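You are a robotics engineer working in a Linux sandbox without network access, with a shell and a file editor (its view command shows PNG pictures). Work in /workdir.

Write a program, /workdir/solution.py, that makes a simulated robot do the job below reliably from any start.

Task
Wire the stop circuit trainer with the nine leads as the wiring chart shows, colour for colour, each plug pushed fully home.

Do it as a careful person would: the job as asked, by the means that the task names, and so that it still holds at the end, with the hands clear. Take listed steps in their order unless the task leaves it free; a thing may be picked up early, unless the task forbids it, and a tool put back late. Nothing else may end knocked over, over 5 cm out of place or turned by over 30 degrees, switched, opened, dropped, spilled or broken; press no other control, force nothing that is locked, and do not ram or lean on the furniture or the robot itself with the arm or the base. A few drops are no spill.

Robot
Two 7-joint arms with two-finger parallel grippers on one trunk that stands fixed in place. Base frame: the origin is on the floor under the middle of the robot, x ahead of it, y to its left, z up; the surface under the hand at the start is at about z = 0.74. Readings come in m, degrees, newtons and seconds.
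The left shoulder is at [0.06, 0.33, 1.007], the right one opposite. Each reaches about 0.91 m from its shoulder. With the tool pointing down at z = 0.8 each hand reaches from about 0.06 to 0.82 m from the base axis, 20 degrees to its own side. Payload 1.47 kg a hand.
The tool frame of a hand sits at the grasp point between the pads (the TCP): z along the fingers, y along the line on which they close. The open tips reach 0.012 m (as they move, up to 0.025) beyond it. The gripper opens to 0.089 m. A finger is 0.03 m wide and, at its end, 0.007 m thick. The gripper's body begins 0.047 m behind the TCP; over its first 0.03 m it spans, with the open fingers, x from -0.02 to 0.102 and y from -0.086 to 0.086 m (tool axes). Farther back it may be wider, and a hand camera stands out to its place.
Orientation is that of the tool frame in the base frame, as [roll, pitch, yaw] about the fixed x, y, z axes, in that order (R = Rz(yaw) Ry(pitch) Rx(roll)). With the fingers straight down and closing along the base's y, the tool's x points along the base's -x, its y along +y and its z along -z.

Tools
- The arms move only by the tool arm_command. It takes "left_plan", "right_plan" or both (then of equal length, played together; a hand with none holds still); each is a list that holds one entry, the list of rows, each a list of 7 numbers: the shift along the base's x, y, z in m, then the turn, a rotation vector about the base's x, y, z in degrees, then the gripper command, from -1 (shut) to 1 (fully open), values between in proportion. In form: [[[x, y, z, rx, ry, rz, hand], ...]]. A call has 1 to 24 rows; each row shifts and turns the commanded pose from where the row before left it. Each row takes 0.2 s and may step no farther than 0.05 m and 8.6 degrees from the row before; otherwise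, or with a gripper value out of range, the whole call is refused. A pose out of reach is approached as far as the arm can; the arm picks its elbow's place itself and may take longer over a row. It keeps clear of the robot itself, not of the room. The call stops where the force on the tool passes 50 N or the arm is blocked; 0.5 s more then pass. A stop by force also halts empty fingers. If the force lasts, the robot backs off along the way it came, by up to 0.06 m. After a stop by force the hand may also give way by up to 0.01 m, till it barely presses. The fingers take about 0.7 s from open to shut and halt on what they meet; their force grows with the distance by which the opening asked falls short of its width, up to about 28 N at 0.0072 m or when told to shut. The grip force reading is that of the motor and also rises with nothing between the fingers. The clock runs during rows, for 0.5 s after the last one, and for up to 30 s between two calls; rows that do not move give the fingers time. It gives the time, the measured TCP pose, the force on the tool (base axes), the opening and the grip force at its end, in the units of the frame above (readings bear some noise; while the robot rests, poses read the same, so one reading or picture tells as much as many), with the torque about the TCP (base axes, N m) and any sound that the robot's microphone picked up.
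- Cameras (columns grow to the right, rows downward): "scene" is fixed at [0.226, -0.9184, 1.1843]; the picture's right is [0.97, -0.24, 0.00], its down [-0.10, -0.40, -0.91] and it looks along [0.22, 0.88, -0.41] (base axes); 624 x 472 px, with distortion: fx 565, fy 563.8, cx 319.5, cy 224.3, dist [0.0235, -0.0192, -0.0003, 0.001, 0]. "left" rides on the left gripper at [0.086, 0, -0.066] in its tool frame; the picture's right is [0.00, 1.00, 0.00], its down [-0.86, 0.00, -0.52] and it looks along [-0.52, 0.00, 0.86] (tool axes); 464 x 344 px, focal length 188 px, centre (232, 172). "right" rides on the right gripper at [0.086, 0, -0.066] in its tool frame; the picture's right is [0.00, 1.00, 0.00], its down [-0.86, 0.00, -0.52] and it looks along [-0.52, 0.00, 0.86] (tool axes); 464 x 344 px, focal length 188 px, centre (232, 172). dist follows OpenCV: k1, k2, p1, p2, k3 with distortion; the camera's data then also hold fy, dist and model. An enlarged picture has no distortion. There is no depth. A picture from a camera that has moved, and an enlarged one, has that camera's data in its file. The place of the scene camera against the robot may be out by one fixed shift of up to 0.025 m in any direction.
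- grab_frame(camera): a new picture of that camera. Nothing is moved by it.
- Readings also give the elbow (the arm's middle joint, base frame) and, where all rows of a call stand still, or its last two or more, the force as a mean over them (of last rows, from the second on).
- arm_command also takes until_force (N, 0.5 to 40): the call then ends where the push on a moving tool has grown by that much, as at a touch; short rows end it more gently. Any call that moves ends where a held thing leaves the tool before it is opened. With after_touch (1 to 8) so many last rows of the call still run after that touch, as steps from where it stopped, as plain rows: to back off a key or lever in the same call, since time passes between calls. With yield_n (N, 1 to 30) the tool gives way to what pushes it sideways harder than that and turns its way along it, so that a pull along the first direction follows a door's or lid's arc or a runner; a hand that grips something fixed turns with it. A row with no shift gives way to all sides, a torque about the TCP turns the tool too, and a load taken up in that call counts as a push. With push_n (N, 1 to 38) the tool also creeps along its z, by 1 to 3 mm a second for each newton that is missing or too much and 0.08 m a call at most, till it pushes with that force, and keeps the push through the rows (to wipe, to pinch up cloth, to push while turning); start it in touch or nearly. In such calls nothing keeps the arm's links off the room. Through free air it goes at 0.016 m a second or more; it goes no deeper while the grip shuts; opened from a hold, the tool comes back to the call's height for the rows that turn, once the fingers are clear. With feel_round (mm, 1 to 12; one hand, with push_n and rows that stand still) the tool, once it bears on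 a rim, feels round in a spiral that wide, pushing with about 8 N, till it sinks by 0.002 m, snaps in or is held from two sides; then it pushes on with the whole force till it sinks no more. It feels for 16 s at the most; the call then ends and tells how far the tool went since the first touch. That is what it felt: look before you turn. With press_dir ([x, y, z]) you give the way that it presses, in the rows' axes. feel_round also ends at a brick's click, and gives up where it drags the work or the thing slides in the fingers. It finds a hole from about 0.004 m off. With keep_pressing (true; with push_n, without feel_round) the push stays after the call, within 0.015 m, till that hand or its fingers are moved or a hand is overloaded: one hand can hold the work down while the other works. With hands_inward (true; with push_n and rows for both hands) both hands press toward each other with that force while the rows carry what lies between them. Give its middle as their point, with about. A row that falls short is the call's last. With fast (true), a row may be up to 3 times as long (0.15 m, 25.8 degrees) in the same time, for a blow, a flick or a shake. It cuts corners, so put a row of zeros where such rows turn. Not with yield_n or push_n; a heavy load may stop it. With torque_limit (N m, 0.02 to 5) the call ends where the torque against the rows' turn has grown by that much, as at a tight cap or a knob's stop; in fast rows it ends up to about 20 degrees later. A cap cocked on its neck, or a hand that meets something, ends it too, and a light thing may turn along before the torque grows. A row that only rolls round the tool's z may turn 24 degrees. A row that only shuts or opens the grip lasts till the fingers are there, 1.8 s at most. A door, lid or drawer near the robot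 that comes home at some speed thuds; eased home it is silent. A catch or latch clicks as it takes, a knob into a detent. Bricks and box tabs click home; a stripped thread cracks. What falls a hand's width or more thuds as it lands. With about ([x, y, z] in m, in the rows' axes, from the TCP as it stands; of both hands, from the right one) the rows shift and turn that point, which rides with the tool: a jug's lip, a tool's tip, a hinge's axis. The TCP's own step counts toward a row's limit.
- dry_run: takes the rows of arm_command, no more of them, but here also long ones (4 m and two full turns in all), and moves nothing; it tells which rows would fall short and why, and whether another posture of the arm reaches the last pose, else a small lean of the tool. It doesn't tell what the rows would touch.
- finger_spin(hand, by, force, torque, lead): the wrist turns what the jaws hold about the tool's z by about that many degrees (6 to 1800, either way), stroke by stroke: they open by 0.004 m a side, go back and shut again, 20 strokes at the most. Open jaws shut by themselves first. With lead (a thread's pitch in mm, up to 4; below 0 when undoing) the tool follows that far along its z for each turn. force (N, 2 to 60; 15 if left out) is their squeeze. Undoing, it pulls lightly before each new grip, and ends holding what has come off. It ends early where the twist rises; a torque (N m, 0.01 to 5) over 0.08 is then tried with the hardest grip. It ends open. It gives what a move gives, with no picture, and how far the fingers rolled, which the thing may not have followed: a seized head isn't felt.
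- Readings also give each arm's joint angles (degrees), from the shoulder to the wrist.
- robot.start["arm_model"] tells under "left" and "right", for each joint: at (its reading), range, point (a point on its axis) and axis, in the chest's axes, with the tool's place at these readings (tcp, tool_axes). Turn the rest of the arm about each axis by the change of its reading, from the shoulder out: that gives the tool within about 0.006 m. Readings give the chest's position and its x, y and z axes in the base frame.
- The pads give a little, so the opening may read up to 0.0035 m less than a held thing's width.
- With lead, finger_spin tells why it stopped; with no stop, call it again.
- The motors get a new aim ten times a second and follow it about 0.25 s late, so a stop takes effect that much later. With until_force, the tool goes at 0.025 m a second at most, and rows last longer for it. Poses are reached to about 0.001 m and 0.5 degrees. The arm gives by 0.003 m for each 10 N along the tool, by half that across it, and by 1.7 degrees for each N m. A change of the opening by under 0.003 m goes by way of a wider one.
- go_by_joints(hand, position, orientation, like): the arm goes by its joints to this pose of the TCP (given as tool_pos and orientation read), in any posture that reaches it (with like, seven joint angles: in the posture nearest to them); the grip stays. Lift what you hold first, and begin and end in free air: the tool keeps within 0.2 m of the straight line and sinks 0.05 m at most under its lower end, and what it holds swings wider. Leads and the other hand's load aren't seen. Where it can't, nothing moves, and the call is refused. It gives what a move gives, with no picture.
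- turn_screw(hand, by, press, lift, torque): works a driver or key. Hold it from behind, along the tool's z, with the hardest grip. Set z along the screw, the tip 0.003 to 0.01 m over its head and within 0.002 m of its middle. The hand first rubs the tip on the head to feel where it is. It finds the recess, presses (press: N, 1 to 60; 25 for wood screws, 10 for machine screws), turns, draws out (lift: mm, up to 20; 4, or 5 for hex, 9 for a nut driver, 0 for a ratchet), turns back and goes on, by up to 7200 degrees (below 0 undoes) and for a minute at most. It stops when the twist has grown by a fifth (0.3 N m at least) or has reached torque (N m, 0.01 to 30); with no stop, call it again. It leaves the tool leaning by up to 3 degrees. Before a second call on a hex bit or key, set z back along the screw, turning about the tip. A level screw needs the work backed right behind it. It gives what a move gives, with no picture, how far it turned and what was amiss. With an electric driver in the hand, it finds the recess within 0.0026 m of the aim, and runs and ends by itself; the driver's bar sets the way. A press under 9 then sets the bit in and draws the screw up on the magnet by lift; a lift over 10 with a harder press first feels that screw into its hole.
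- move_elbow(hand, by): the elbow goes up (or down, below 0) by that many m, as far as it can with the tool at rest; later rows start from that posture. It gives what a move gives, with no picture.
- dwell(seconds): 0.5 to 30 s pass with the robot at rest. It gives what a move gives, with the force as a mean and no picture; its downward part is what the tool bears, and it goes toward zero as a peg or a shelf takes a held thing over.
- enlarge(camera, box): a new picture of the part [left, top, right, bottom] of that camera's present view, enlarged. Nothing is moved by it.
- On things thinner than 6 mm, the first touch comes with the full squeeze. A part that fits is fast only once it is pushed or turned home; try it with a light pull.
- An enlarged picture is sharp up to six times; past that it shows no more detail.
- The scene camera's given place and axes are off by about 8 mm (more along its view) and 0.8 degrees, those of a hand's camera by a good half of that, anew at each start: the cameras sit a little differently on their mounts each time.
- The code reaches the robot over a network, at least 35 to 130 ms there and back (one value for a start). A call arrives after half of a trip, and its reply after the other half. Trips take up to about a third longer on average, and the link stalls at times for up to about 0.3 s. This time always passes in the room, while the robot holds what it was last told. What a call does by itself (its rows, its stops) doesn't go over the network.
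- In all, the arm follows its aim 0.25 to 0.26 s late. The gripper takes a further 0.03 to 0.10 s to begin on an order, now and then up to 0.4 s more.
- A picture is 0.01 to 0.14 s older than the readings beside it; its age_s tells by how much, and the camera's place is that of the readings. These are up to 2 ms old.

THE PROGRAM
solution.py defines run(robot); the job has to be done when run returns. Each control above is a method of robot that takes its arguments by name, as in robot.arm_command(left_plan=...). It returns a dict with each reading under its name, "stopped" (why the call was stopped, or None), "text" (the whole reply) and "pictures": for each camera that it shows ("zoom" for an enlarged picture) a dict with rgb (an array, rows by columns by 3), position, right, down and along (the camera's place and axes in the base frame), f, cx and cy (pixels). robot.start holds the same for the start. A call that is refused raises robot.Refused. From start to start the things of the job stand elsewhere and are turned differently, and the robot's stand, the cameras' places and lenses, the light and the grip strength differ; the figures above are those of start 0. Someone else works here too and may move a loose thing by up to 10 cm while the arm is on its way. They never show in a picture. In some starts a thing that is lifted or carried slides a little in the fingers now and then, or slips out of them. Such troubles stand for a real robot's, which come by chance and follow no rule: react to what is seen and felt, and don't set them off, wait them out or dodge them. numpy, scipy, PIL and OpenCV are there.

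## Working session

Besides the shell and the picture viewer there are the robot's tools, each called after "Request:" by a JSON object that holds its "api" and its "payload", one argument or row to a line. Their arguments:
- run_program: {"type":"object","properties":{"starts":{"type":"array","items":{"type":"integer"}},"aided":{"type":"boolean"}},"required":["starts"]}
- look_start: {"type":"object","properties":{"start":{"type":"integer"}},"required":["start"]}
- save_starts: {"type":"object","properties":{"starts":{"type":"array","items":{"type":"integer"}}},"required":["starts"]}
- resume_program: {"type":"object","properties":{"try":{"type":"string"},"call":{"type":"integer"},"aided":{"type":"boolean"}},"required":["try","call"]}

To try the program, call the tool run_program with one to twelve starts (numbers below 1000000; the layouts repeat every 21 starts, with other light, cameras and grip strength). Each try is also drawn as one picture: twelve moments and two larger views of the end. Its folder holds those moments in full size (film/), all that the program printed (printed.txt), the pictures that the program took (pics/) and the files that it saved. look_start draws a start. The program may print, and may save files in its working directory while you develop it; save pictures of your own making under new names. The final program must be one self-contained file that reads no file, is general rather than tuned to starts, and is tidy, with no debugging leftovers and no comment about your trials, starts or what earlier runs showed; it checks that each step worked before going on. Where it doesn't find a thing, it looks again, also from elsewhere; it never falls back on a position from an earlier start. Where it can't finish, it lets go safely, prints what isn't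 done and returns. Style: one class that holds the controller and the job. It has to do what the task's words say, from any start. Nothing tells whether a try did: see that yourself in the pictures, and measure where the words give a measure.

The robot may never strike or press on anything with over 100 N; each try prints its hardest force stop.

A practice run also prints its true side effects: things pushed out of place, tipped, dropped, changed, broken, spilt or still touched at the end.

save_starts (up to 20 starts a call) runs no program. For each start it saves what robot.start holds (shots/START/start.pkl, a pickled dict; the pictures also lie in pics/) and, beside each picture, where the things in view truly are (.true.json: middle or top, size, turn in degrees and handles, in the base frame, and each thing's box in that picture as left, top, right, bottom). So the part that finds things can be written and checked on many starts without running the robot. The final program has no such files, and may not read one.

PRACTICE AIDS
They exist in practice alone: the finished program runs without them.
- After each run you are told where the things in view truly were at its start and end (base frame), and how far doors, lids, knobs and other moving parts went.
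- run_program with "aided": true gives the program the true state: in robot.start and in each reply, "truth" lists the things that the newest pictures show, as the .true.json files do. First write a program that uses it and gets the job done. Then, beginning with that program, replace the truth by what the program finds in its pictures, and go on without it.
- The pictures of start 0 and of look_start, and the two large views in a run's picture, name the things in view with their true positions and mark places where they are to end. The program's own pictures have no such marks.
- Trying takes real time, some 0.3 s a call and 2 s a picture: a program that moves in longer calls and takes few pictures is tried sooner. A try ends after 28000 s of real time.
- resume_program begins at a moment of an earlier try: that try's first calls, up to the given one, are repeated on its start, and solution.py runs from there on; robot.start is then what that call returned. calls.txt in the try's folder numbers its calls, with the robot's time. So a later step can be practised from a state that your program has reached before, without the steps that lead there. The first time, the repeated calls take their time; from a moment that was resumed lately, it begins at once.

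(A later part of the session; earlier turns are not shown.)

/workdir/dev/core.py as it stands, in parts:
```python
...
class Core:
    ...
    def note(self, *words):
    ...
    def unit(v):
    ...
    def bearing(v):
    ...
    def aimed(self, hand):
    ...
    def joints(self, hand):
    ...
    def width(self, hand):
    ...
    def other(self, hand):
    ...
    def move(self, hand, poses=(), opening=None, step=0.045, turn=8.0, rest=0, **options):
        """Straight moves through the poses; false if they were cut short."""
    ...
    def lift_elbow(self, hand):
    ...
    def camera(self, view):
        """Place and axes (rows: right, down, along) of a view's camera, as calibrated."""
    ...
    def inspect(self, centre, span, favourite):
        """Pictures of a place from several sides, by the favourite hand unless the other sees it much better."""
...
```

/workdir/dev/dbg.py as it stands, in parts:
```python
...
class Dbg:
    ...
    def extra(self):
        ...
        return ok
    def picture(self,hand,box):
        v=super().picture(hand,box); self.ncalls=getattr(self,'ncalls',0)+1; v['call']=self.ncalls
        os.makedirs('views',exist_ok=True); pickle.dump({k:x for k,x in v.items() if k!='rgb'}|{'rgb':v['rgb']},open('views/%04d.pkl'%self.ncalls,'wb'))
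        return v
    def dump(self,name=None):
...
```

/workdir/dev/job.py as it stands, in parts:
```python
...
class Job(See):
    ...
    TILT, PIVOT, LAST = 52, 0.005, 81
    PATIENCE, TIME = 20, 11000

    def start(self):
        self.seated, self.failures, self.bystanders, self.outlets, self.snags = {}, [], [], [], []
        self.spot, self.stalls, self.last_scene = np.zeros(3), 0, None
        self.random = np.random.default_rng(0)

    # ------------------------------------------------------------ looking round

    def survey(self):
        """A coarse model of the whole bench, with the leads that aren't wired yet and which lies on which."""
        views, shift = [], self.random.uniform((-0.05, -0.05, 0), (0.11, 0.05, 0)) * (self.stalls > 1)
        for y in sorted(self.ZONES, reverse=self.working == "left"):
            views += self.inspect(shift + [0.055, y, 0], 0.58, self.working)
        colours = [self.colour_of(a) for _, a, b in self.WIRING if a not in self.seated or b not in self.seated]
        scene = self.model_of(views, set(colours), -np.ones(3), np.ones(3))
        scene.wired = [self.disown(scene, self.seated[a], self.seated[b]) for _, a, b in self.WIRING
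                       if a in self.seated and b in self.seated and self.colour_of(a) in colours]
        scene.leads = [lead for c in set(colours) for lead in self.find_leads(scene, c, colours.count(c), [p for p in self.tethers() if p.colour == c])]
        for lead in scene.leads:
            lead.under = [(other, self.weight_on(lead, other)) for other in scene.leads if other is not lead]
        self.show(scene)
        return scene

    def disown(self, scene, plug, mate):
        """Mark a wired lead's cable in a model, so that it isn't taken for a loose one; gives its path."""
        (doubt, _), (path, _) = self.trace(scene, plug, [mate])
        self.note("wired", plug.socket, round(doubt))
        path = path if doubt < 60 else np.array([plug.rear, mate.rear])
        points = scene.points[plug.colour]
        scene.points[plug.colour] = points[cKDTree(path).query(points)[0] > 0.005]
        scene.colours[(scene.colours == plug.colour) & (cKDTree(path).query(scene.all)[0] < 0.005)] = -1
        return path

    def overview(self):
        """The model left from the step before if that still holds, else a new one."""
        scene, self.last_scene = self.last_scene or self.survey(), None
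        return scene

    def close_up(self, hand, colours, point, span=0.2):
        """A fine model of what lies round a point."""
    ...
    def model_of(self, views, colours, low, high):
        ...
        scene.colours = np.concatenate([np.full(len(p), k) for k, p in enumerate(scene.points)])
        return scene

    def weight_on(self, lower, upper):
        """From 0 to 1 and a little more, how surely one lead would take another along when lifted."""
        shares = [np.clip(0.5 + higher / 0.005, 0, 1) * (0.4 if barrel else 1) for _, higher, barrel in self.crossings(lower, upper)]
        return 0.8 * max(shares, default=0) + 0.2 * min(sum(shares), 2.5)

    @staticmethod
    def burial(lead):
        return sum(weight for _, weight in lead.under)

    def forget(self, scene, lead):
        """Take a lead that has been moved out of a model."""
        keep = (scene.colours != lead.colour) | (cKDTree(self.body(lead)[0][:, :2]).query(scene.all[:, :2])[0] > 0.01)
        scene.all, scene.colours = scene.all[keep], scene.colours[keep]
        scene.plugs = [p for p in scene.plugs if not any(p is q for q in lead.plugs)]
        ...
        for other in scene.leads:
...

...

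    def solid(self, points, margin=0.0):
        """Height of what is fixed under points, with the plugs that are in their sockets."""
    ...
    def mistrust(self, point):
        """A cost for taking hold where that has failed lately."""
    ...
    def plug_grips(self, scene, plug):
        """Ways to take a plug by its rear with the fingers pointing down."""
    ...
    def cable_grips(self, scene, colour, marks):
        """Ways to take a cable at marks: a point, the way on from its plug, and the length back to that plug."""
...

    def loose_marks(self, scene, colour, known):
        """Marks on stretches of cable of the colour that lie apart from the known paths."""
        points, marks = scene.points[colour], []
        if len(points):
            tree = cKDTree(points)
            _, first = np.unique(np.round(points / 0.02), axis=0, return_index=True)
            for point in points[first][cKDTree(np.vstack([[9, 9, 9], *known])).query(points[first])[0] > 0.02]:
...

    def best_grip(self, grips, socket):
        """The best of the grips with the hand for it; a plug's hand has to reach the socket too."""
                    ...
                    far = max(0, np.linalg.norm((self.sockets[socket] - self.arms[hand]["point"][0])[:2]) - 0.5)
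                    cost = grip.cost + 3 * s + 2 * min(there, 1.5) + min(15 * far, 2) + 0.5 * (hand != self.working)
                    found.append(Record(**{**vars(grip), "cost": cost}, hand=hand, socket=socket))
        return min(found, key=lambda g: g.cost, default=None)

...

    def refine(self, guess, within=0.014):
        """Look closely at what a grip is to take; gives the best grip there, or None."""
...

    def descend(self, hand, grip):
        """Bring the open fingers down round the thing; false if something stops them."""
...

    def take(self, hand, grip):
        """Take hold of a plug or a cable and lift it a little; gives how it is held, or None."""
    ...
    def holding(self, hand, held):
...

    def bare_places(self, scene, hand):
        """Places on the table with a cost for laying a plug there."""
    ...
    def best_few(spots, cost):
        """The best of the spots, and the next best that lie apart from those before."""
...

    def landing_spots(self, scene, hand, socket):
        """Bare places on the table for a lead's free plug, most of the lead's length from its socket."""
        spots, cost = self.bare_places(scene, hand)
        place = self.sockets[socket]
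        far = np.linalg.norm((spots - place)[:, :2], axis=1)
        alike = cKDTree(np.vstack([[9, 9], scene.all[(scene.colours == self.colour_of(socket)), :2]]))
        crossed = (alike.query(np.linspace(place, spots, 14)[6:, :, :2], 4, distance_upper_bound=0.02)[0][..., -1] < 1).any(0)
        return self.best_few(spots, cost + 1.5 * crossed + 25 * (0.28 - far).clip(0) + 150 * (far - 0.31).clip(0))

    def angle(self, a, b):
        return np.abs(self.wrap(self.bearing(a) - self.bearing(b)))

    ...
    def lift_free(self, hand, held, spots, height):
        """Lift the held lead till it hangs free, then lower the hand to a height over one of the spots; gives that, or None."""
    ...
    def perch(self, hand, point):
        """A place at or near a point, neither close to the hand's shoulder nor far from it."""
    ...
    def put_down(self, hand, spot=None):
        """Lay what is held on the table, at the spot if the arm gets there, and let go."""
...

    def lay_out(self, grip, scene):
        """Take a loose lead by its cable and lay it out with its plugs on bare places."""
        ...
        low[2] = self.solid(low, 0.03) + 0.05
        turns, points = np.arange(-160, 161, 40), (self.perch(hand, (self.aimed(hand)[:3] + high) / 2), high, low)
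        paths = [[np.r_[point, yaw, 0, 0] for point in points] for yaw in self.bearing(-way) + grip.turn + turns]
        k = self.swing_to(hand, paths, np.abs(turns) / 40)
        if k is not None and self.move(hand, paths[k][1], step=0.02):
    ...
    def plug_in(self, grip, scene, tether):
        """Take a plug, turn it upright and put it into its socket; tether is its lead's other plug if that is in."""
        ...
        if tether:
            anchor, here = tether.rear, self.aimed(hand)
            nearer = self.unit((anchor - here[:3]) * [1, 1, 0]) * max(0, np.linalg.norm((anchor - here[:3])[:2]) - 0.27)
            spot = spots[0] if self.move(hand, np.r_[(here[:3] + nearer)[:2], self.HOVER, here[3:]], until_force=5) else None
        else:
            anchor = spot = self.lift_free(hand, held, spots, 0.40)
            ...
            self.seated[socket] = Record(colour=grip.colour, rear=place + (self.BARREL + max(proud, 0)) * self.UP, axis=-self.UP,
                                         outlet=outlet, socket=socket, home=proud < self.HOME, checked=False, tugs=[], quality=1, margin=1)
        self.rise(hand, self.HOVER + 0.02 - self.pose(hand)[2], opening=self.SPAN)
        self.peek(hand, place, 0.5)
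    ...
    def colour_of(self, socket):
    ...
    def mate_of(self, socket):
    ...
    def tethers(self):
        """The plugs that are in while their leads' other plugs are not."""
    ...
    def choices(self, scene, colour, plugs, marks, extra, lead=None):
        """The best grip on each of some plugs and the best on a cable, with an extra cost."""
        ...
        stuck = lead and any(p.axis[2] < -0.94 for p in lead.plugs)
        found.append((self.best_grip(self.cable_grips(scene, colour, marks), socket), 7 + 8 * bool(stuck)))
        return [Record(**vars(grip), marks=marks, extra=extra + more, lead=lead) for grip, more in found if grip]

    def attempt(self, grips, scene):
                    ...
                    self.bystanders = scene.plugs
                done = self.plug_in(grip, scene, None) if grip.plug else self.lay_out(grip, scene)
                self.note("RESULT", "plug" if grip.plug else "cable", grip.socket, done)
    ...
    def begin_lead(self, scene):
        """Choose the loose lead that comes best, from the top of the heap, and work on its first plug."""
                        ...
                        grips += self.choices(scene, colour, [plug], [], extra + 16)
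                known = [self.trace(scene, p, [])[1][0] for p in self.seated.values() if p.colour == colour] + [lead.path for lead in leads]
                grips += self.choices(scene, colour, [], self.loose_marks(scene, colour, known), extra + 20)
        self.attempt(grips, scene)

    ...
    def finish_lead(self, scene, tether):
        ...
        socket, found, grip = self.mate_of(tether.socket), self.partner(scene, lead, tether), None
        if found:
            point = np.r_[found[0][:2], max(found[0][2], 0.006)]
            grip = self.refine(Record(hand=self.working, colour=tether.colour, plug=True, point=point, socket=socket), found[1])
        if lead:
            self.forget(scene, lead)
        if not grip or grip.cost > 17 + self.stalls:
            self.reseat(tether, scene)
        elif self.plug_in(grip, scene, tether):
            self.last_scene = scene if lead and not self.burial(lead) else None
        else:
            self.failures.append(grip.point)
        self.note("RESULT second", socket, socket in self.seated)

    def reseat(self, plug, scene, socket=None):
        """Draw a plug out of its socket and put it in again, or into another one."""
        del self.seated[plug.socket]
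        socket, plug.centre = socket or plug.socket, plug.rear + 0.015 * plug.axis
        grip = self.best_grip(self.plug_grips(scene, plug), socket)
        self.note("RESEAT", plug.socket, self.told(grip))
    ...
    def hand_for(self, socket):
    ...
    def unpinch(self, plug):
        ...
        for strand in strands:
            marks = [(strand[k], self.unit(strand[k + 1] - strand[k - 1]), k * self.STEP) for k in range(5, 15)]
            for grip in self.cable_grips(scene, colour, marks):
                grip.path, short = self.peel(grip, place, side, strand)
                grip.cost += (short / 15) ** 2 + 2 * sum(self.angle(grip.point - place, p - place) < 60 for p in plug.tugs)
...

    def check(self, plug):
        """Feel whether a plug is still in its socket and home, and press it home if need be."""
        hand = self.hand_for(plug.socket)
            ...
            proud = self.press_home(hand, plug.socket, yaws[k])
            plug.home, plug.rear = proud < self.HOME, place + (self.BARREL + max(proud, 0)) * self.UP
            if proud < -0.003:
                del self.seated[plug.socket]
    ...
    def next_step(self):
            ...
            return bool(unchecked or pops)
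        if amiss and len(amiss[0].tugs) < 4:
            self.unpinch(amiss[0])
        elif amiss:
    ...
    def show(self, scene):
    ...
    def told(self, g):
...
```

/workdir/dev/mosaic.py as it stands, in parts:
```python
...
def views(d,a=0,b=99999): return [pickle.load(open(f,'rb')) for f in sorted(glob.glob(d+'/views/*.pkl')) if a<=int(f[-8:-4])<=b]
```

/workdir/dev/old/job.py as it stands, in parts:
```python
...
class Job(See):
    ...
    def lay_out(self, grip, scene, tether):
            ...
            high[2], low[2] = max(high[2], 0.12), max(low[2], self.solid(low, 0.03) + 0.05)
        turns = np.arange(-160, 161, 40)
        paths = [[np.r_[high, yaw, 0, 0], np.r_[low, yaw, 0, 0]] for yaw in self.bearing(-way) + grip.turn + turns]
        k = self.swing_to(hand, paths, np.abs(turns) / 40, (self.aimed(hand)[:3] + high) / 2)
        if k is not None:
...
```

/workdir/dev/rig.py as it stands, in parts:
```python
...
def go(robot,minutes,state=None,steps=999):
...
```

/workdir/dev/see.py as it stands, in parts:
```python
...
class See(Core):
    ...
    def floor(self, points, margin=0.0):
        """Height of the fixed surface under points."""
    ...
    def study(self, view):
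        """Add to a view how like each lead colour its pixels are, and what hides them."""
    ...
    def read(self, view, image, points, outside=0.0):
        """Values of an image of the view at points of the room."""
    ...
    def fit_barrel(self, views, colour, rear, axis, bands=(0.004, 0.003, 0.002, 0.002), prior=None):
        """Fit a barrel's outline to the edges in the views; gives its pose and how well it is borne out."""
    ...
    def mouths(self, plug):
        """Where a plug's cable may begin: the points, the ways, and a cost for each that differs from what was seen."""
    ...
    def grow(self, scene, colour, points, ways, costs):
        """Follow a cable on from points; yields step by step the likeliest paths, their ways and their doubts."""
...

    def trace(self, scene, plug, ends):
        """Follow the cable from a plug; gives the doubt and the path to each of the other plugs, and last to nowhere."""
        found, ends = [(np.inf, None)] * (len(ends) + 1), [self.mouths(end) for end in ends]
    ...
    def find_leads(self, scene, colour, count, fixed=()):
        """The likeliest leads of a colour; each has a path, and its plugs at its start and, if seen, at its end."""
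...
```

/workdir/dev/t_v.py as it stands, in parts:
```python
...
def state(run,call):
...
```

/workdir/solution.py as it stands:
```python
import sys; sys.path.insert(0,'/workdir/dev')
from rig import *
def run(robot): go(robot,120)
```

```bash
cd /workdir/dev; python - <<'EOF'
def rep(a,b,cnt=1):
    global s
    assert s.count(a)==cnt,(s.count(a),a)
    s=s.replace(a,b)
p='see.py'; s=open(p).read()
rep("""    def trace(self, scene, plug, ends):
""","""    def strand(self, scene, plug, steps):
        \"\"\"The cable from a plug on, for so many steps or as far as it is seen.\"\"\"
        path = np.zeros((0, 3))
        for k, (paths, _, costs) in zip(range(steps), self.grow(scene, plug.colour, *self.mouths(plug))):
            if costs[0] > 8 + 0.25 * k:
                break
            path = paths[0]
        return path

    def trace(self, scene, plug, ends):
""")
open(p,'w').write(s)
p='job.py'; s=open(p).read()
a=s.index("        scene.wired = [self.disown"); b=s.index("        scene.leads = [lead for c in set(colours)")
s=s[:a]+"""        wired = [p for name, p in self.seated.items() if self.mate_of(name) in self.seated and p.colour in colours]
        for plug, path in [(plug, self.strand(scene, plug, 37)) for plug in wired]:
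            self.disown(scene, plug.colour, np.vstack([np.linspace(plug.rear, self.sockets[plug.socket], 7), path]))
            self.note("wired", plug.socket, len(path))
            scene.wired = getattr(scene, "wired", []) + [path]
"""+s[b:]
a=s.index("    def disown"); b=s.index("    def overview")
s=s[:a]+'''    @staticmethod
    def disown(scene, colour, path):
        """Mark a wired cable in a model as a mere obstacle, so that it isn't taken for a loose one."""
        tree = cKDTree(path)
        scene.points[colour] = scene.points[colour][tree.query(scene.points[colour])[0] > 0.006]
        scene.colours[(scene.colours == colour) & (tree.query(scene.all)[0] < 0.006)] = -1

'''+s[b:]
open(p,'w').write(s)
EOF
cat > t_z.py <<'EOF'
from t_w import *
import re
ims=[]
for k,c in ((202,2265),(202,2510),(203,1851),(203,2393),(205,1984),(205,1394)):
    run='033_start%d'%k; L=open('/workdir/runs/%s/log.txt'%run).read().split('\n')
    if 1:
        d,s=state(run,c); V=[v for v in views(d,s.ncalls+1,c) if v['hand']!='scene'][:12]
        box=[V]; out=[]
        def insp(c,sp,h):
            W=box[0]; box[0]=[]; return W
        s.inspect=insp; s.note=lambda *a: out.append('%s:%s'%a[1:]) if a[0]=='wired' else 0
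        sc=s.survey()
        old=[l for l in L if '] leads' in l and int(l[1:5])==c][0].split('leads')[1]
        print(k,c,out,'\n    old',old,'\n    new ',' '.join('%s%d/%.0f/%.0f/b%.1f'%('ygbrk'[l.colour],len(l.plugs),l.doubt,l.margin,s.burial(l)) for l in sc.leads),flush=True)
        ims.append(vis.top(s,sc,[p for p in sc.wired if len(p)],px=0.0014,lo=np.array([-0.22,-0.6]),hi=np.array([0.3,0.5])))
cv2.imwrite('/workdir/pics/a.png',np.vstack([np.hstack(ims[i:i+2]) for i in (0,2,4)]))
EOF
time python t_z.py
```

```text
202 2265 ['B:38', 'F:38'] 
    old   
    new  
202 2510 ['B:38', 'F:38'] 
    old  y1/54/21/b0.0 
    new  y1/60/15/b0.0
203 1851 ['D:37', 'H:38', 'J:38', 'V+:38'] 
    old  g2/7/30/b1.2 b2/12/27/b1.0 b2/9/29/b0.0 r2/15/29/b1.0 
    new  g2/7/30/b1.2 b2/12/27/b1.0 b2/9/29/b0.0 r2/15/28/b1.0
203 2393 ['D:38', 'H:38', 'J:38', 'R:38', 'N:38', 'V+:38'] 
    old  g2/7/29/b0.0 r2/7/29/b0.0 
    new  g2/7/29/b0.0 r2/7/29/b0.0
205 1984 ['D:38', 'H:38', 'R:38', 'N:38'] 
    old  g2/7/28/b0.0 b2/7/28/b0.0 k2/11/28/b0.0 
    new  g2/7/28/b0.0 b2/7/28/b0.0 k2/11/28/b0.0
205 1394 ['D:38', 'H:38', 'R:38', 'N:38', 'J:38', 'V+:38'] 
    old  g2/23/2/b3.3 b2/9/27/b2.6 r2/5/27/b3.0 k2/60/6/b2.3 
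    new  g2/23/2/b3.3 b2/9/27/b2.6 r2/6/26/b3.0 k2/60/6/b2.3
real	0m38.572s
user	0m37.850s
sys	0m2.455s
```

View /workdir/pics/a.png

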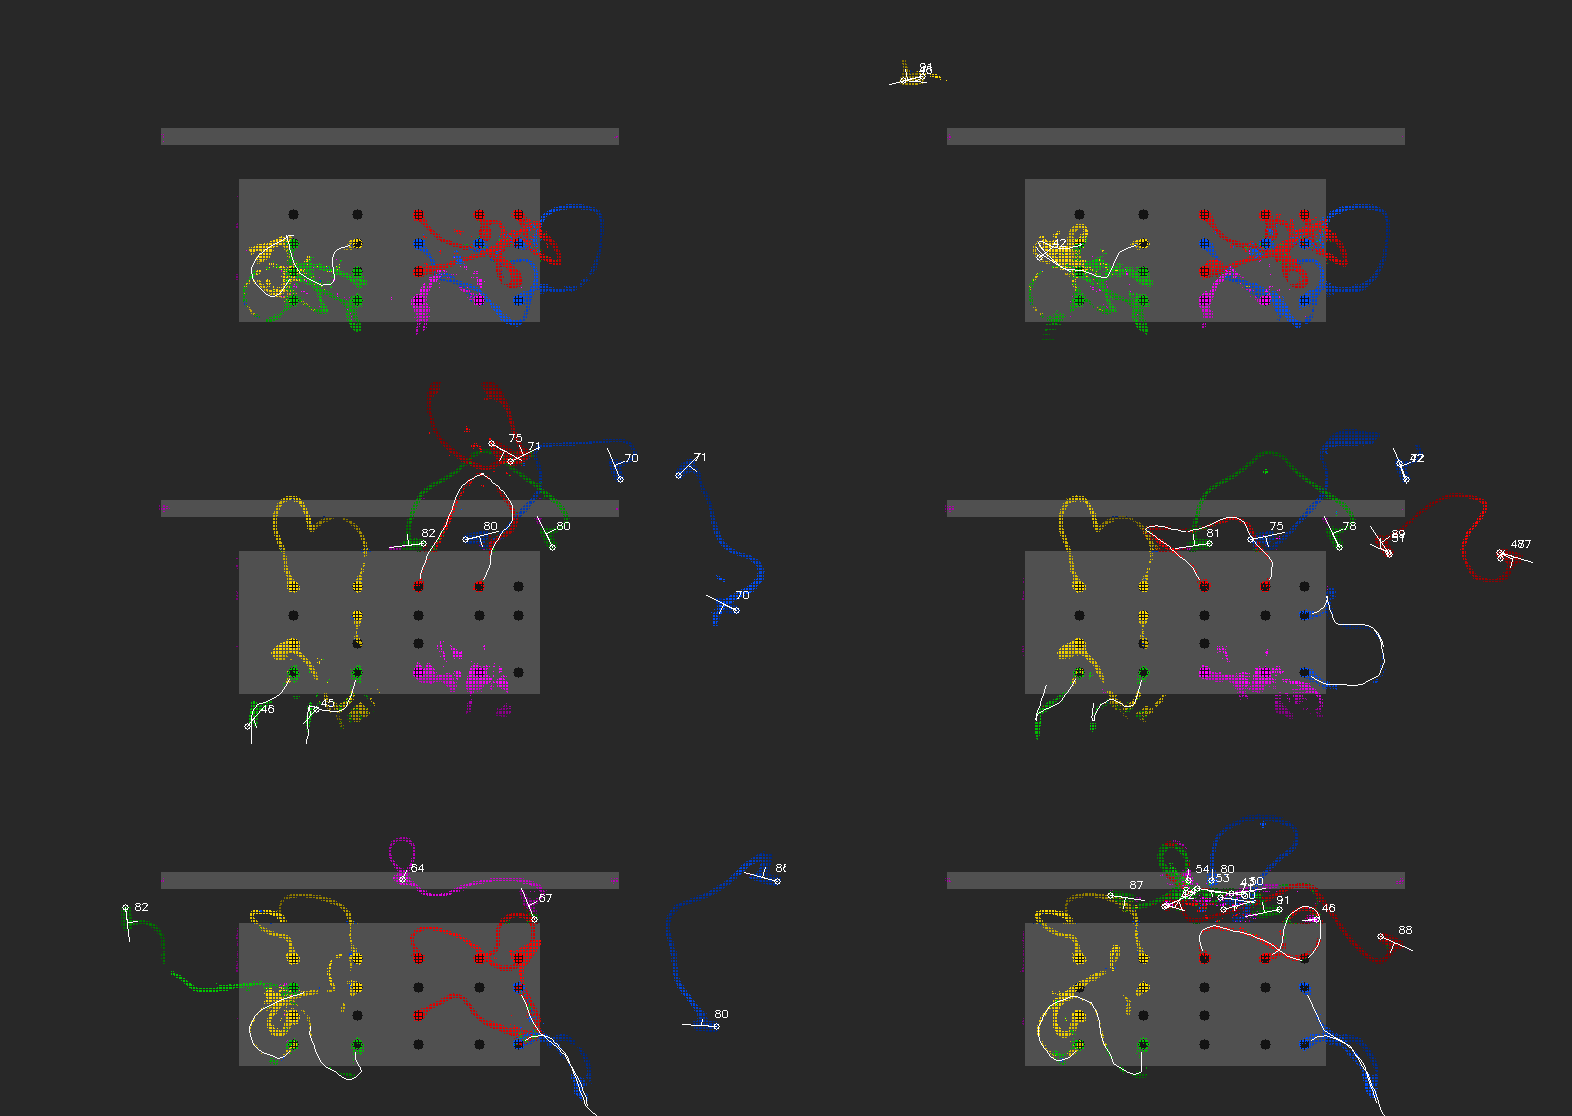

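```bash
cd /workdir/dev; cat > t_z.py <<'EOF'
from t_w import *
ims=[]
for k,c in ((202,2265),):
    run='033_start%d'%k
    d,s=state(run,c); V=[v for v in views(d,s.ncalls+1,c) if v['hand']!='scene'][:12]
    for v in V: print(v['call'],v['hand'],s.camera(v)[0].round(2),s.camera(v)[1][2].round(2))
    print(s.frame, s.stalls, s.arms['left']['point'][0])
    ims=[v['rgb'][...,::-1] for v in V]; ims+=[ims[0]*0]*(12-len(ims))
cv2.imwrite('/workdir/pics/a.png',cv2.resize(np.vstack([np.hstack(ims[i:i+4]) for i in (0,4,8)]),None,fx=0.8,fy=0.8))
EOF
time python t_z.py
```

```text
2239 right [ 0.03 -0.19  0.33] [-0.33 -0.   -0.94]
2241 right [ 0.17 -0.33  0.33] [-0.67  0.   -0.74]
2244 right [ 0.03 -0.47  0.33] [-0.33  0.   -0.94]
2246 right [-0.11 -0.33  0.33] [ 0.06 -0.   -1.  ]
2249 right [ 0.03 -0.17  0.33] [-0.34 -0.   -0.94]
2252 right [-0.11 -0.03  0.33] [ 0.06  0.   -1.  ]
2255 right [0.03 0.11 0.33] [-0.33  0.   -0.94]
2257 right [ 0.17 -0.03  0.33] [-0.67  0.   -0.74]
2259 right [0.14 0.23 0.33] [-0.61 -0.   -0.79]
2261 right [0.03 0.13 0.33] [-0.33 -0.   -0.94]
2263 right [-0.11  0.27  0.33] [ 0.06  0.   -1.  ]
2265 right [0.   0.37 0.33] [-0.25  0.   -0.97]
[ 0.4302 -0.0954  0.7396  0.0004] 3 [-0.3702  0.4256  0.2674]
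real	0m0.757s
user	0m0.879s
sys	0m0.080s
```

View /workdir/pics/a.png

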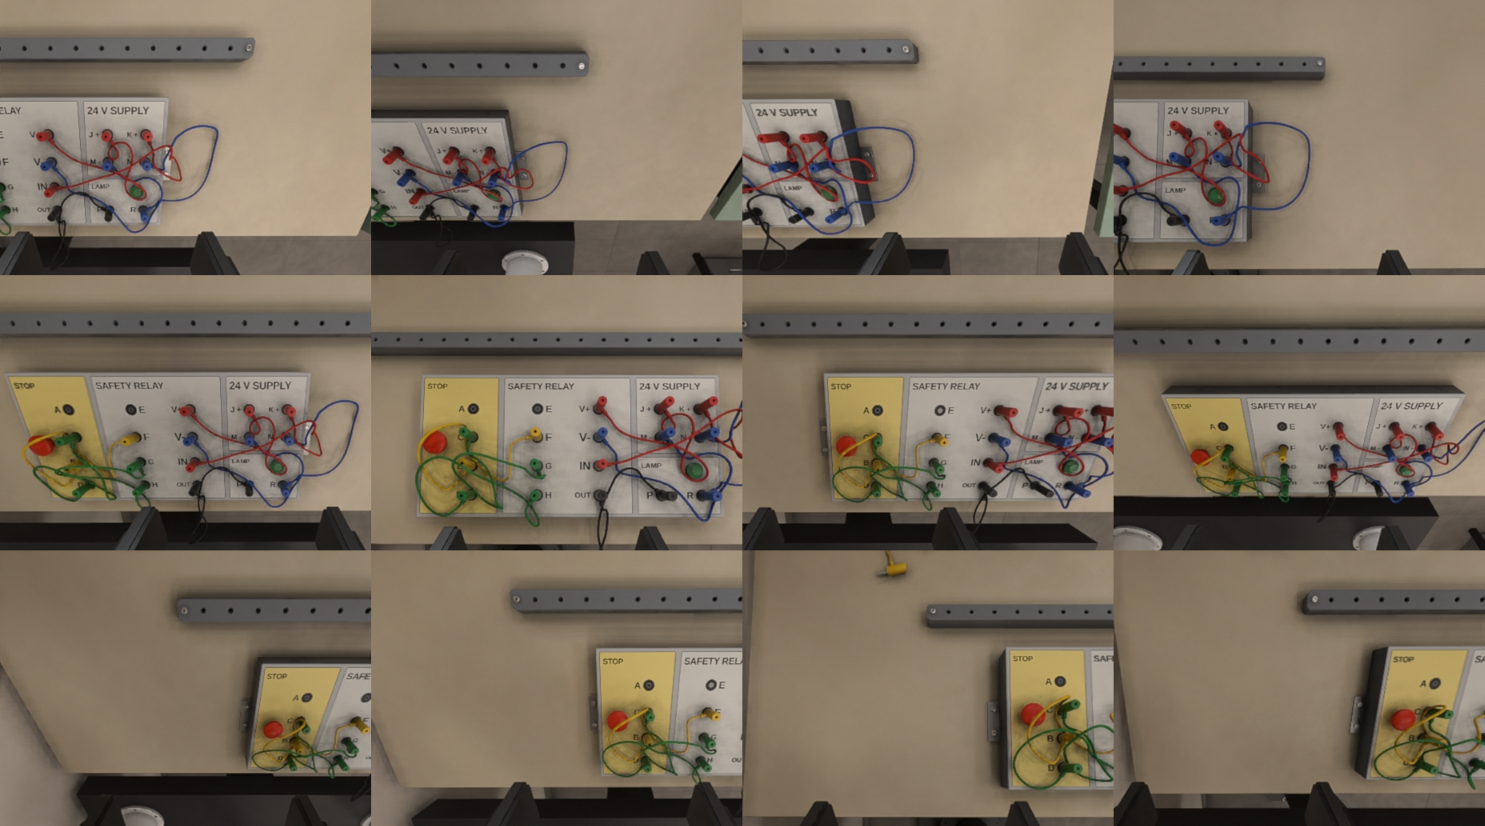

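```bash
cd /workdir/dev; python - <<'EOF'
def rep(a,b,cnt=1):
    global s
    assert s.count(a)==cnt,(s.count(a),a)
    s=s.replace(a,b)
def span(a,b,new):
    global s
    assert s.count(a)==1,a
    i=s.index(a); j=s.index(b,i); s=s[:i]+new+s[j:]
p='job.py'; s=open(p).read()
span("    def start(self):","    # ------------------------------------------------------------ looking round",'''    def start(self):
        self.seated, self.failures, self.bad_spots, self.bystanders, self.outlets, self.snags = {}, [], [], [], [], []
        self.spot, self.stalls, self.vain_surveys, self.last_scene = np.zeros(3), 0, 0, None
        self.random = np.random.default_rng(0)

''')
span("    def survey(self):","    @staticmethod\n    def disown",'''    def survey(self):
        """A coarse model of the whole bench, with the leads that aren't wired yet and which lies on which."""
        views, shift = [], self.random.uniform(-0.04, 0.04, 3) * [1, 1, 0] * (self.stalls > 1)
        shift[0] += (0, 0.11, 0, -0.04)[self.vain_surveys % 4] * (self.stalls > 0)
        for y in sorted(self.ZONES, reverse=self.working == "left"):
            views += self.inspect(shift + [0.055, y, 0], 0.58, self.working)
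        colours = [self.colour_of(a) for _, a, b in self.WIRING if a not in self.seated or b not in self.seated]
        scene = self.model_of(views, set(colours), -np.ones(3), np.ones(3))
        wired = [p for name, p in self.seated.items() if self.mate_of(name) in self.seated and p.colour in colours]
        for plug, path in [(plug, self.strand(scene, plug, 37)) for plug in wired]:
            self.disown(scene, plug.colour, np.vstack([np.linspace(plug.rear, self.sockets[plug.socket], 7), path]))
        scene.leads = [lead for c in set(colours) for lead in self.find_leads(scene, c, colours.count(c), [p for p in self.tethers() if p.colour == c])]
        for lead in scene.leads:
            lead.under = [(other, self.weight_on(lead, other)) for other in scene.leads if other is not lead]
        self.vain_surveys = 0 if any(len(lead.plugs) == 2 for lead in scene.leads) else self.vain_surveys + 1
        self.show(scene)
        return scene

''')
rep("""    def loose_marks(self, scene, colour, known):
        \"\"\"Marks on stretches of cable of the colour that lie apart from the known paths.\"\"\"
        points, marks = scene.points[colour], []
""","""    def loose_marks(self, scene, colour, known):
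        \"\"\"Marks on stretches of cable of the colour that lie apart from the known paths and from the wired ones.\"\"\"
        points, marks = scene.points[colour], []
        if self.stalls < 8 and any(p.colour == colour for p in self.seated.values()):
            points = points[(self.floor(points, 0.04) < self.FACE) & (points[:, 2] < self.FACE)]
""")
rep("""                known = [self.trace(scene, p, [])[1][0] for p in self.seated.values() if p.colour == colour] + [lead.path for lead in leads]
                grips += self.choices(scene, colour, [], self.loose_marks(scene, colour, known), extra + 20)
""","""                grips += self.choices(scene, colour, [], self.loose_marks(scene, colour, [lead.path for lead in leads]), extra + 20)
""")
rep("""                    cost = grip.cost + 3 * s + 2 * min(there, 1.5) + min(15 * far, 2) + 0.5 * (hand != self.working)
""","""                    cost = grip.cost + 3 * s + 2 * min(there, 1.5) + 3 * (there >= 0.9) + min(15 * far, 2) + 0.5 * (hand != self.working)
""")
span("    def refine(self","    def descend",'''    def refine(self, guess, within=0.014, or_cable=False):
        """Look closely at what a grip is to take; gives the best grip there, or None."""
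        scene = self.close_up(guess.hand, [guess.colour], guess.point)
        if not guess.plug:
            marks = [m for m in guess.marks if np.linalg.norm(m[0] - guess.point) < 0.045]
            return self.best_grip(self.cable_grips(scene, guess.colour, marks), guess.socket)
        plugs = [p for p in scene.plugs if np.linalg.norm(p.centre - guess.point) < within and p.quality > 0.55]
        if not plugs:
            return None
        plug = max(plugs, key=lambda p: p.quality)
        grips = [self.best_grip(self.plug_grips(scene, plug), guess.socket)]
        if or_cable:
            marks = self.marks_from(self.strand(scene, plug, 14), 3, 0.012)
            grips.append(self.best_grip(self.cable_grips(scene, guess.colour, marks), guess.socket))
        self.note("refined", *map(self.told, grips))
        return min(filter(None, grips), key=lambda g: g.cost + 11 * (not g.plug), default=None)

''')
rep("""    def loose_marks(self""","""    def marks_from(self, strand, first, length):
        \"\"\"Marks along a strand that begins at that length from its plug.\"\"\"
        return [(strand[k], self.unit(strand[k + 1] - strand[k - 1]), length + k * self.STEP) for k in range(first, len(strand) - 1)]

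    def loose_marks(self""")
rep("""            marks = [(strand[k], self.unit(strand[k + 1] - strand[k - 1]), k * self.STEP) for k in range(5, 15)]
            for grip in self.cable_grips(scene, colour, marks):
""","""            for grip in self.cable_grips(scene, colour, self.marks_from(strand[:16], 5, 0)):
""")
span("    def bare_places(self","    @staticmethod\n    def best_few",'''    def spot_costs(self, scene, hand, socket, spots):
        """Costs for laying a plug that is meant for a socket at places on the table."""
        seen = sum(self.read(v, v["hidden"], spots, 9.0) < 0.005 for v in scene.views)
        room = cKDTree(np.vstack([scene.all[:, :2], np.full((12, 2), 9)])).query(spots[:, :2], 12)[0][:, -1].clip(0, 0.09)
        walls = sum(self.solid(spots, margin) > 0.01 for margin in np.linspace(0.01, 0.08, 8))
        outside = ((-0.07, -0.48) - spots[:, :2]).clip(0) + (spots[:, :2] - (0.19, 0.34)).clip(0)
        cost = -100 * room + 0.8 * walls + 3 * (seen < 2) + 60 * outside.sum(1)
        for user in {hand, hand if self.service[hand, socket] < 0.9 else self.other(hand)}:
            reach = np.linalg.norm((spots - self.arms[user]["point"][0])[:, :2], axis=1)
            cost += np.interp(reach, (0, 0.32, 0.38, 0.55, 0.6, 1), (33, 1, 0, 0, 3, 107))
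        for spot in self.bad_spots[-6:]:
            cost += 3 * np.exp(-(np.linalg.norm((spots - spot)[:, :2], axis=1) / 0.06) ** 2)
        return cost

    def bare_places(self, scene, hand, socket):
        """Places on the table with a cost for laying a plug there."""
        spots = np.mgrid[-0.11:0.22:0.01, -0.52:0.42:0.01, 0:1].reshape(3, -1).T
        spots = spots[self.solid(spots, 0.03) == 0]
        return spots, self.spot_costs(scene, hand, socket, spots) + self.random.uniform(0, 0.5, len(spots))

''')
span("    def landing_spots(self","    def angle(self",'''    def landing_spots(self, scene, hand, socket):
        """Bare places for a lead's free plug, most of the lead's length from its socket; it may be dragged toward that."""
        place, mate = self.sockets[socket] * [1, 1, 0], self.mate_of(socket)
        spots, cost = self.bare_places(scene, hand, mate)
        cost = 0.7 * cost + 0.4 * self.spot_costs(scene, hand, mate, spots + 0.06 * self.unit(place - spots))
        far = np.linalg.norm(spots - place, axis=1)
        alike = cKDTree(np.vstack([[9, 9], scene.all[(scene.colours == self.colour_of(socket)), :2]]))
        crossed = (alike.query(np.linspace(place, spots, 14)[6:, :, :2], 4, distance_upper_bound=0.02)[0][..., -1] < 1).any(0)
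        return self.best_few(spots, cost + 1.5 * crossed + 25 * (0.28 - far).clip(0) + 150 * (far - 0.31).clip(0))

''')
span("    def lay_out(self","        turns, points = np.arange(-160",'''    def lift_tethered(self, hand, tether):
        """Lift the loose end of a half wired lead without drawing its cable taut."""
        here = self.aimed(hand)
        away = (here[:3] - tether.rear) * [1, 1, 0]
        point = here[:3] - self.unit(away) * max(0, np.linalg.norm(away) - 0.27)
        return self.move(hand, np.r_[point[:2], self.HOVER, here[3:]], until_force=5)

    def lay_out(self, grip, scene, tether):
        """Take a lead by its cable and lay it out with its loose plugs on bare places."""
        hand, slack = grip.hand, grip.mark[2]
        held = self.take(hand, grip)
        if held is None:
            return False
        if tether:
            spot = self.spot = self.landing_spots(scene, hand, tether.socket)[0]
            tail = tether.rear if self.lift_tethered(hand, tether) else None
        else:
            spots, cost = self.bare_places(scene, hand, grip.socket)
            spot = spots[np.argmin(cost + 3 * np.linalg.norm(spots - self.sockets[grip.socket], axis=1))]
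            cost += 60 * np.abs(np.linalg.norm(spots - spot, axis=1) - 0.24) + 8 * (self.floor(np.linspace(spot, spots, 12)) > 0.03).any(0)
            tail = self.lift_free(hand, held, self.best_few(spots, cost), self.LEAD - slack)
        self.note("lay out", spot, tail, self.width(hand))
        if tail is None or not self.holding(hand, held):
            return self.put_down(hand)
        way = self.unit((spot - tail) * [1, 1, 0])
        high, low = spot - 0.03 * way + (slack + 0.08) * self.UP, spot - 0.85 * slack * way
        low[2] = self.solid(low, 0.03) + 0.05
        middle = self.perch(hand, (self.aimed(hand)[:3] + high) / 2)
        if tether:
            middle[2] = np.interp(np.linalg.norm((middle - tail)[:2]), (0.22, 0.29), (0.26, self.HOVER))
''')
rep("""        turns, points = np.arange(-160, 161, 40), (self.perch(hand, (self.aimed(hand)[:3] + high) / 2), high, low)
        paths = [[np.r_[point, yaw, 0, 0] for point in points] for yaw in self.bearing(-way) + grip.turn + turns]
""","""        turns = np.arange(-160, 161, 40)
        paths = [[np.r_[point, yaw, 0, 0] for point in (middle, high, low)] for yaw in self.bearing(-way) + grip.turn + turns]
""")
rep("""            anchor, here = tether.rear, self.aimed(hand)
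            nearer = self.unit((anchor - here[:3]) * [1, 1, 0]) * max(0, np.linalg.norm((anchor - here[:3])[:2]) - 0.27)
            spot = spots[0] if self.move(hand, np.r_[(here[:3] + nearer)[:2], self.HOVER, here[3:]], until_force=5) else None
""","""            anchor, spot = tether.rear, spots[0] if self.lift_tethered(hand, tether) else None
""")
rep("""outlet=outlet, socket=socket, home=proud < self.HOME, checked=False, tugs=[], quality=1, margin=1)
""","""outlet=outlet, socket=socket, home=proud < self.HOME, was_home=False, checked=False,
                                         tugs=[], quality=1, margin=1)
""")
rep("""        found.append((self.best_grip(self.cable_grips(scene, colour, marks), socket), 7 + 8 * bool(stuck)))
        return [Record(**vars(grip), marks=marks, extra=extra + more, lead=lead) for grip, more in found if grip]
""","""        grips = self.cable_grips(scene, colour, marks)
        found.append((self.best_grip(grips, socket), 7 + 8 * bool(stuck)))
        marks = [mark for mark in marks if any(grip.mark[0] is mark[0] for grip in grips)]
        return [Record(**vars(grip), marks=marks, extra=extra + more, lead=lead) for grip, more in found if grip]
""")
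rep("""            if grip and grip.cost < (10 if grip.plug else 25) + 2 * self.stalls and \\
""","""            self.note("refined to", self.told(grip))
            if grip and grip.cost - self.mistrust(grip.point) < (10 if grip.plug else 25) + 2 * self.stalls and \\
""")
rep("self.plug_in(grip, scene, None) if grip.plug else self.lay_out(grip, scene)","(self.plug_in if grip.plug else self.lay_out)(grip, scene, None)")
span("        if found:\n            point = np.r_[found[0][:2]","        self.note(\"RESULT second\"",'''        if found:
            point = np.r_[found[0][:2], max(found[0][2], 0.006)]
            guess = Record(hand=self.working, colour=tether.colour, plug=True, point=point, socket=socket)
            grip = self.refine(guess, found[1], or_cable=self.stalls % 3 < 2)
        if lead:
            self.forget(scene, lead)
        if not grip or grip.cost > 17 + self.stalls:
            self.bad_spots.append(self.spot)
            self.reseat(tether, scene)
        elif not grip.plug:
            self.bad_spots.append(self.spot)
            self.failures.append(grip.point)
            self.note("SHIFT", self.lay_out(grip, scene, tether))
        elif self.plug_in(grip, scene, tether):
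            self.last_scene = scene if lead and not self.burial(lead) else None
        else:
            self.failures.append(grip.point)
''')
rep("""    def check(self, plug):
""","""    def looks_home(self, plug):
        \"\"\"Whether a plug's top is seen to be down; one that was home feels proud if a cable lies on it.\"\"\"
        place = self.sockets[plug.socket]
        views = [self.study(view) for view in self.inspect(place, 0.2, self.hand_for(plug.socket))]
        top, _, _, borne = self.fit_barrel(views, plug.colour, plug.rear, plug.axis, prior=np.diag([3, 3, 0.01, 0.3, 0.3, 0.3]))
        self.note("LOOKS", plug.socket, top[2] - self.FACE - self.BARREL, borne)
        return borne > 20 and top[2] < self.FACE + self.BARREL + 0.0012

    def check(self, plug):
""")
rep("""            plug.home, plug.rear = proud < self.HOME, place + (self.BARREL + max(proud, 0)) * self.UP
""","""            plug.was_home, plug.home = plug.home, proud < self.HOME
            plug.rear = place + (self.BARREL + max(proud, 0)) * self.UP
""")
rep("""        if amiss and len(amiss[0].tugs) < 4:
""","""        if amiss and amiss[0].was_home:
            amiss[0].was_home, amiss[0].home = False, self.looks_home(amiss[0])
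            return True
        if amiss and len(amiss[0].tugs) < 4:
""")
open(p,'w').write(s)
p='dbg.py'; s=open(p).read()
rep("    def picture(self","""    def lift_elbow(self,hand):
        q0=self.joints(hand); super().lift_elbow(hand); self.ncalls+=1; self.note('  ELBOW',np.degrees([q0,self.joints(hand)]).round().tolist(),self.extra())
    def picture(self""")
open(p,'w').write(s)
EOF
cat > t_z.py <<'EOF'
from t_v import *
import re
np.set_printoptions(precision=1)
for k in range(200,210):
    run='033_start%d'%k; L=open('/workdir/runs/%s/log.txt'%run).read().split('\n')
    for i,l in enumerate(L):
        if 'UNPINCH' in l:
            call=int(l[1:5]); sock=l.split('UNPINCH ')[1].split()[0]
            felt=[float(x.split()[-1]) for x in L[:i] if '] proud %s '%sock in x]
            d,s=state(run,call)
            j=max(j for j in range(i) if '] scene' in L[j]); first=int(re.search(r'scene \[(\d*)',L[j]).group(1) or call)
            V=[s.study(v) for v in views(d,first,call) if v['hand']!='scene']; place=s.sockets[sock]; out=[]
            s.inspect=lambda *a:V; s.note=lambda *a:out.append(a)
            print(k,call,sock,len(V),'felt',np.array(felt[-3:])*1000,s.looks_home(s.seated[sock]),'%.1f %d'%(out[-1][2]*1000,out[-1][3]))
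EOF
python t_z.py
```

```text
200 1994 J 4 felt [3.8] False 4.8 79
200 2307 K 4 felt [2.1] False 2.8 53
200 2331 K 4 felt [2.1 2.2] False 3.1 50
201 504 H 4 felt [3.] False 5.1 69
201 952 A 4 felt [4.6] False 6.1 46
201 982 A 4 felt [4.6 2.7] False 4.1 47
201 1012 A 4 felt [4.6 2.7 2.7] False 3.9 44
202 2919 B 4 felt [-0.3  3.3] False 1.9 45
203 726 P 4 felt [-0.3  2.7] False 2.9 40
203 2564 IN 4 felt [3.7] False 4.5 74
203 2717 C 4 felt [2.6] False 2.3 46
204 1148 E 4 felt [3.8] False 4.0 54
204 1290 C 4 felt [3.9] False 3.1 41
204 1413 G 4 felt [4.1] False 4.6 61
204 1435 G 4 felt [4.1 3. ] False 3.2 59
204 1520 G 4 felt [3.  2.7 3.6] False 4.3 71
205 1020 J 4 felt [3.9] False 4.8 77
205 1787 C 4 felt [4.7] False 4.6 46
205 1823 C 4 felt [4.7 4. ] False 4.4 39
205 2773 P 4 felt [ 0.  -0.1  2.8] True -0.0 26
206 2210 A 4 felt [-0.4 -0.1  3.6] False 4.9 84
208 2636 P 4 felt [0.1 0.1 2.6] True -0.3 31
209 781 F 4 felt [4.] False 4.4 64
```

```bash
cd /workdir/dev; cat >> rig.py <<'EOF'
class Forced(T):
    def plug_grips(s,scene,plug):
        return [] if s.tethers() and s.stalls==0 else super().plug_grips(scene,plug)
def smoke(robot,minutes):
    global T
    T=Forced; go(robot,minutes)
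class Full(T):
    def next_step(s):
        s.dump('step_%04d.pkl'%s.ncalls)
        if os.path.exists('/workdir/dev/STOP') or time.time()-s.t0>60*s.limit: s.note('WALL TIME'); return False
        try: return super().next_step()
        except Exception:
            s.note('ERROR',traceback.format_exc()); raise
def full(robot,minutes):
    s=Full(robot); s.t0=time.time(); s.limit=minutes; s.run(); s.dump('end.pkl')
    print(len(s.seated),'seated; wall min',round((time.time()-s.t0)/60),'cpu',round(time.process_time()))
EOF
cat > t_z.py <<'EOF'
from t_w import *
ims=[]
for run,c in (('033_start200',1435),('033_start203',1851),('033_start205',1984),('033_start207',814)):
    d,s=state(run,c); s.bad_spots=[]; s.vain_surveys=0; V=[v for v in views(d,s.ncalls+1,c) if v['hand']!='scene'][:12]
    box=[V]
    def insp(c,sp,h):
        W=box[0]; box[0]=[]; return W
    s.inspect=insp; sc=s.survey()
    print(run,s.frame.round(2))
    for sock in ('D','A','P','R','J','K'):
        print('  ',sock,*[ '%s %.1f %s'%(h[0],s.service[h,s.mate_of(sock)],(np.array(s.landing_spots(sc,h,sock))[:2,:2]*100).round().astype(int).tolist()) for h in s.HANDS if s.service[h,sock]<0.9])
    s.refine=lambda g,*a,**k: None
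    s.note=lambda *a: print(*a) if a[0]=='choices' else 0
    s.stalls=2
    if not s.tethers(): s.begin_lead(sc)
EOF
python t_z.py; printf "import sys; sys.path.insert(0,'/workdir/dev')\nfrom rig import *\ndef run(robot): smoke(robot,17)\n" > /workdir/solution.py
```

```text
033_start200 [ 0.43  0.05  0.74 -0.  ]
   D l 0.0 [[0, 34], [-5, 39]] r 0.6 [[16, -10], [16, -3]]
   A l 0.0 [[1, 34], [-6, 35]] r 0.0 [[18, -14], [16, -7]]
   P l 0.3 [[16, -1], [17, 6]] r 0.3 [[1, -42], [-6, -47]]
   R l 0.0 [[16, -1], [16, -8]] r 0.0 [[3, -49], [-7, -52]]
   J l 0.0 [[19, 7], [17, 0]] r 0.0 [[-7, -47], [-5, -40]]
   K l 0.4 [[17, 2], [16, 9]] r 0.0 [[18, -46], [7, -52]]
033_start203 [ 0.48  0.11  0.74 -0.  ]
   D l 0.0 [[1, 34], [-6, 35]] r 0.1 [[-4, -32], [-11, -29]]
   A l 0.0 [[-6, 34], [2, 36]] r 0.0 [[-4, -32], [3, -29]]
   P l 0.0 [[-11, -29], [-7, 24]] r 0.3 [[1, -42], [-6, -41]]
   R l 0.0 [[-11, -29], [-4, -31]] r 0.0 [[1, -41], [-6, -40]]
   J l 0.0 [[17, 9], [-11, -30]] r 0.0 [[1, -42], [-6, -40]]
   K l 0.1 [[-11, -29], [16, 4]] r 0.0 [[-3, -41], [3, -45]]
choices <blue cable48 R right [ 142 -481    3] c1.9+7.9> <blue plug R right [ -27 -518    6] c8.8+1.5> <blue plug R right [ 164 -362    6] c1.5+21.7> <blue cable97 R right [ 203 -341   10] c3.4+28.2>
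033_start205 [ 0.48 -0.04  0.74  0.  ]
   D l 0.2 [[-6, 37], [-10, 31]] r 0.1 [[-11, 24], [16, -13]]
   A l 0.1 [[-7, 36], [-1, 40]] r 0.0 [[17, -17], [-11, 23]]
   P l 0.0 [[-8, 25], [2, 22]] r 0.0 [[0, -39], [-7, -43]]
   R l 9.8 [[-11, 20], [-11, 27]] r 0.0 [[1, -37], [-4, -42]]
   J l 0.0 [[6, 20], [16, 15]] r 0.0 [[-7, -40], [0, -40]]
   K r 0.0 [[-7, -38], [2, -52]]
033_start207 [ 0.53 -0.04  0.74 -0.  ]
   D l 0.0 [[-9, 32], [-11, 39]] r 0.0 [[-11, 25], [-5, -32]]
   A l 0.0 [[-10, 30], [-11, 37]] r 0.0 [[-11, 21], [16, -17]]
   P l 0.1 [[-5, 22], [-11, 26]] r 0.0 [[-1, -41], [-7, -45]]
   R l 10.0 [[-11, 20], [-4, 22]] r 0.0 [[0, -43], [4, -49]]
   J r 0.0 [[-5, -41], [-1, -47]]
   K r 0.0 [[-7, -40], [1, -46]]
```

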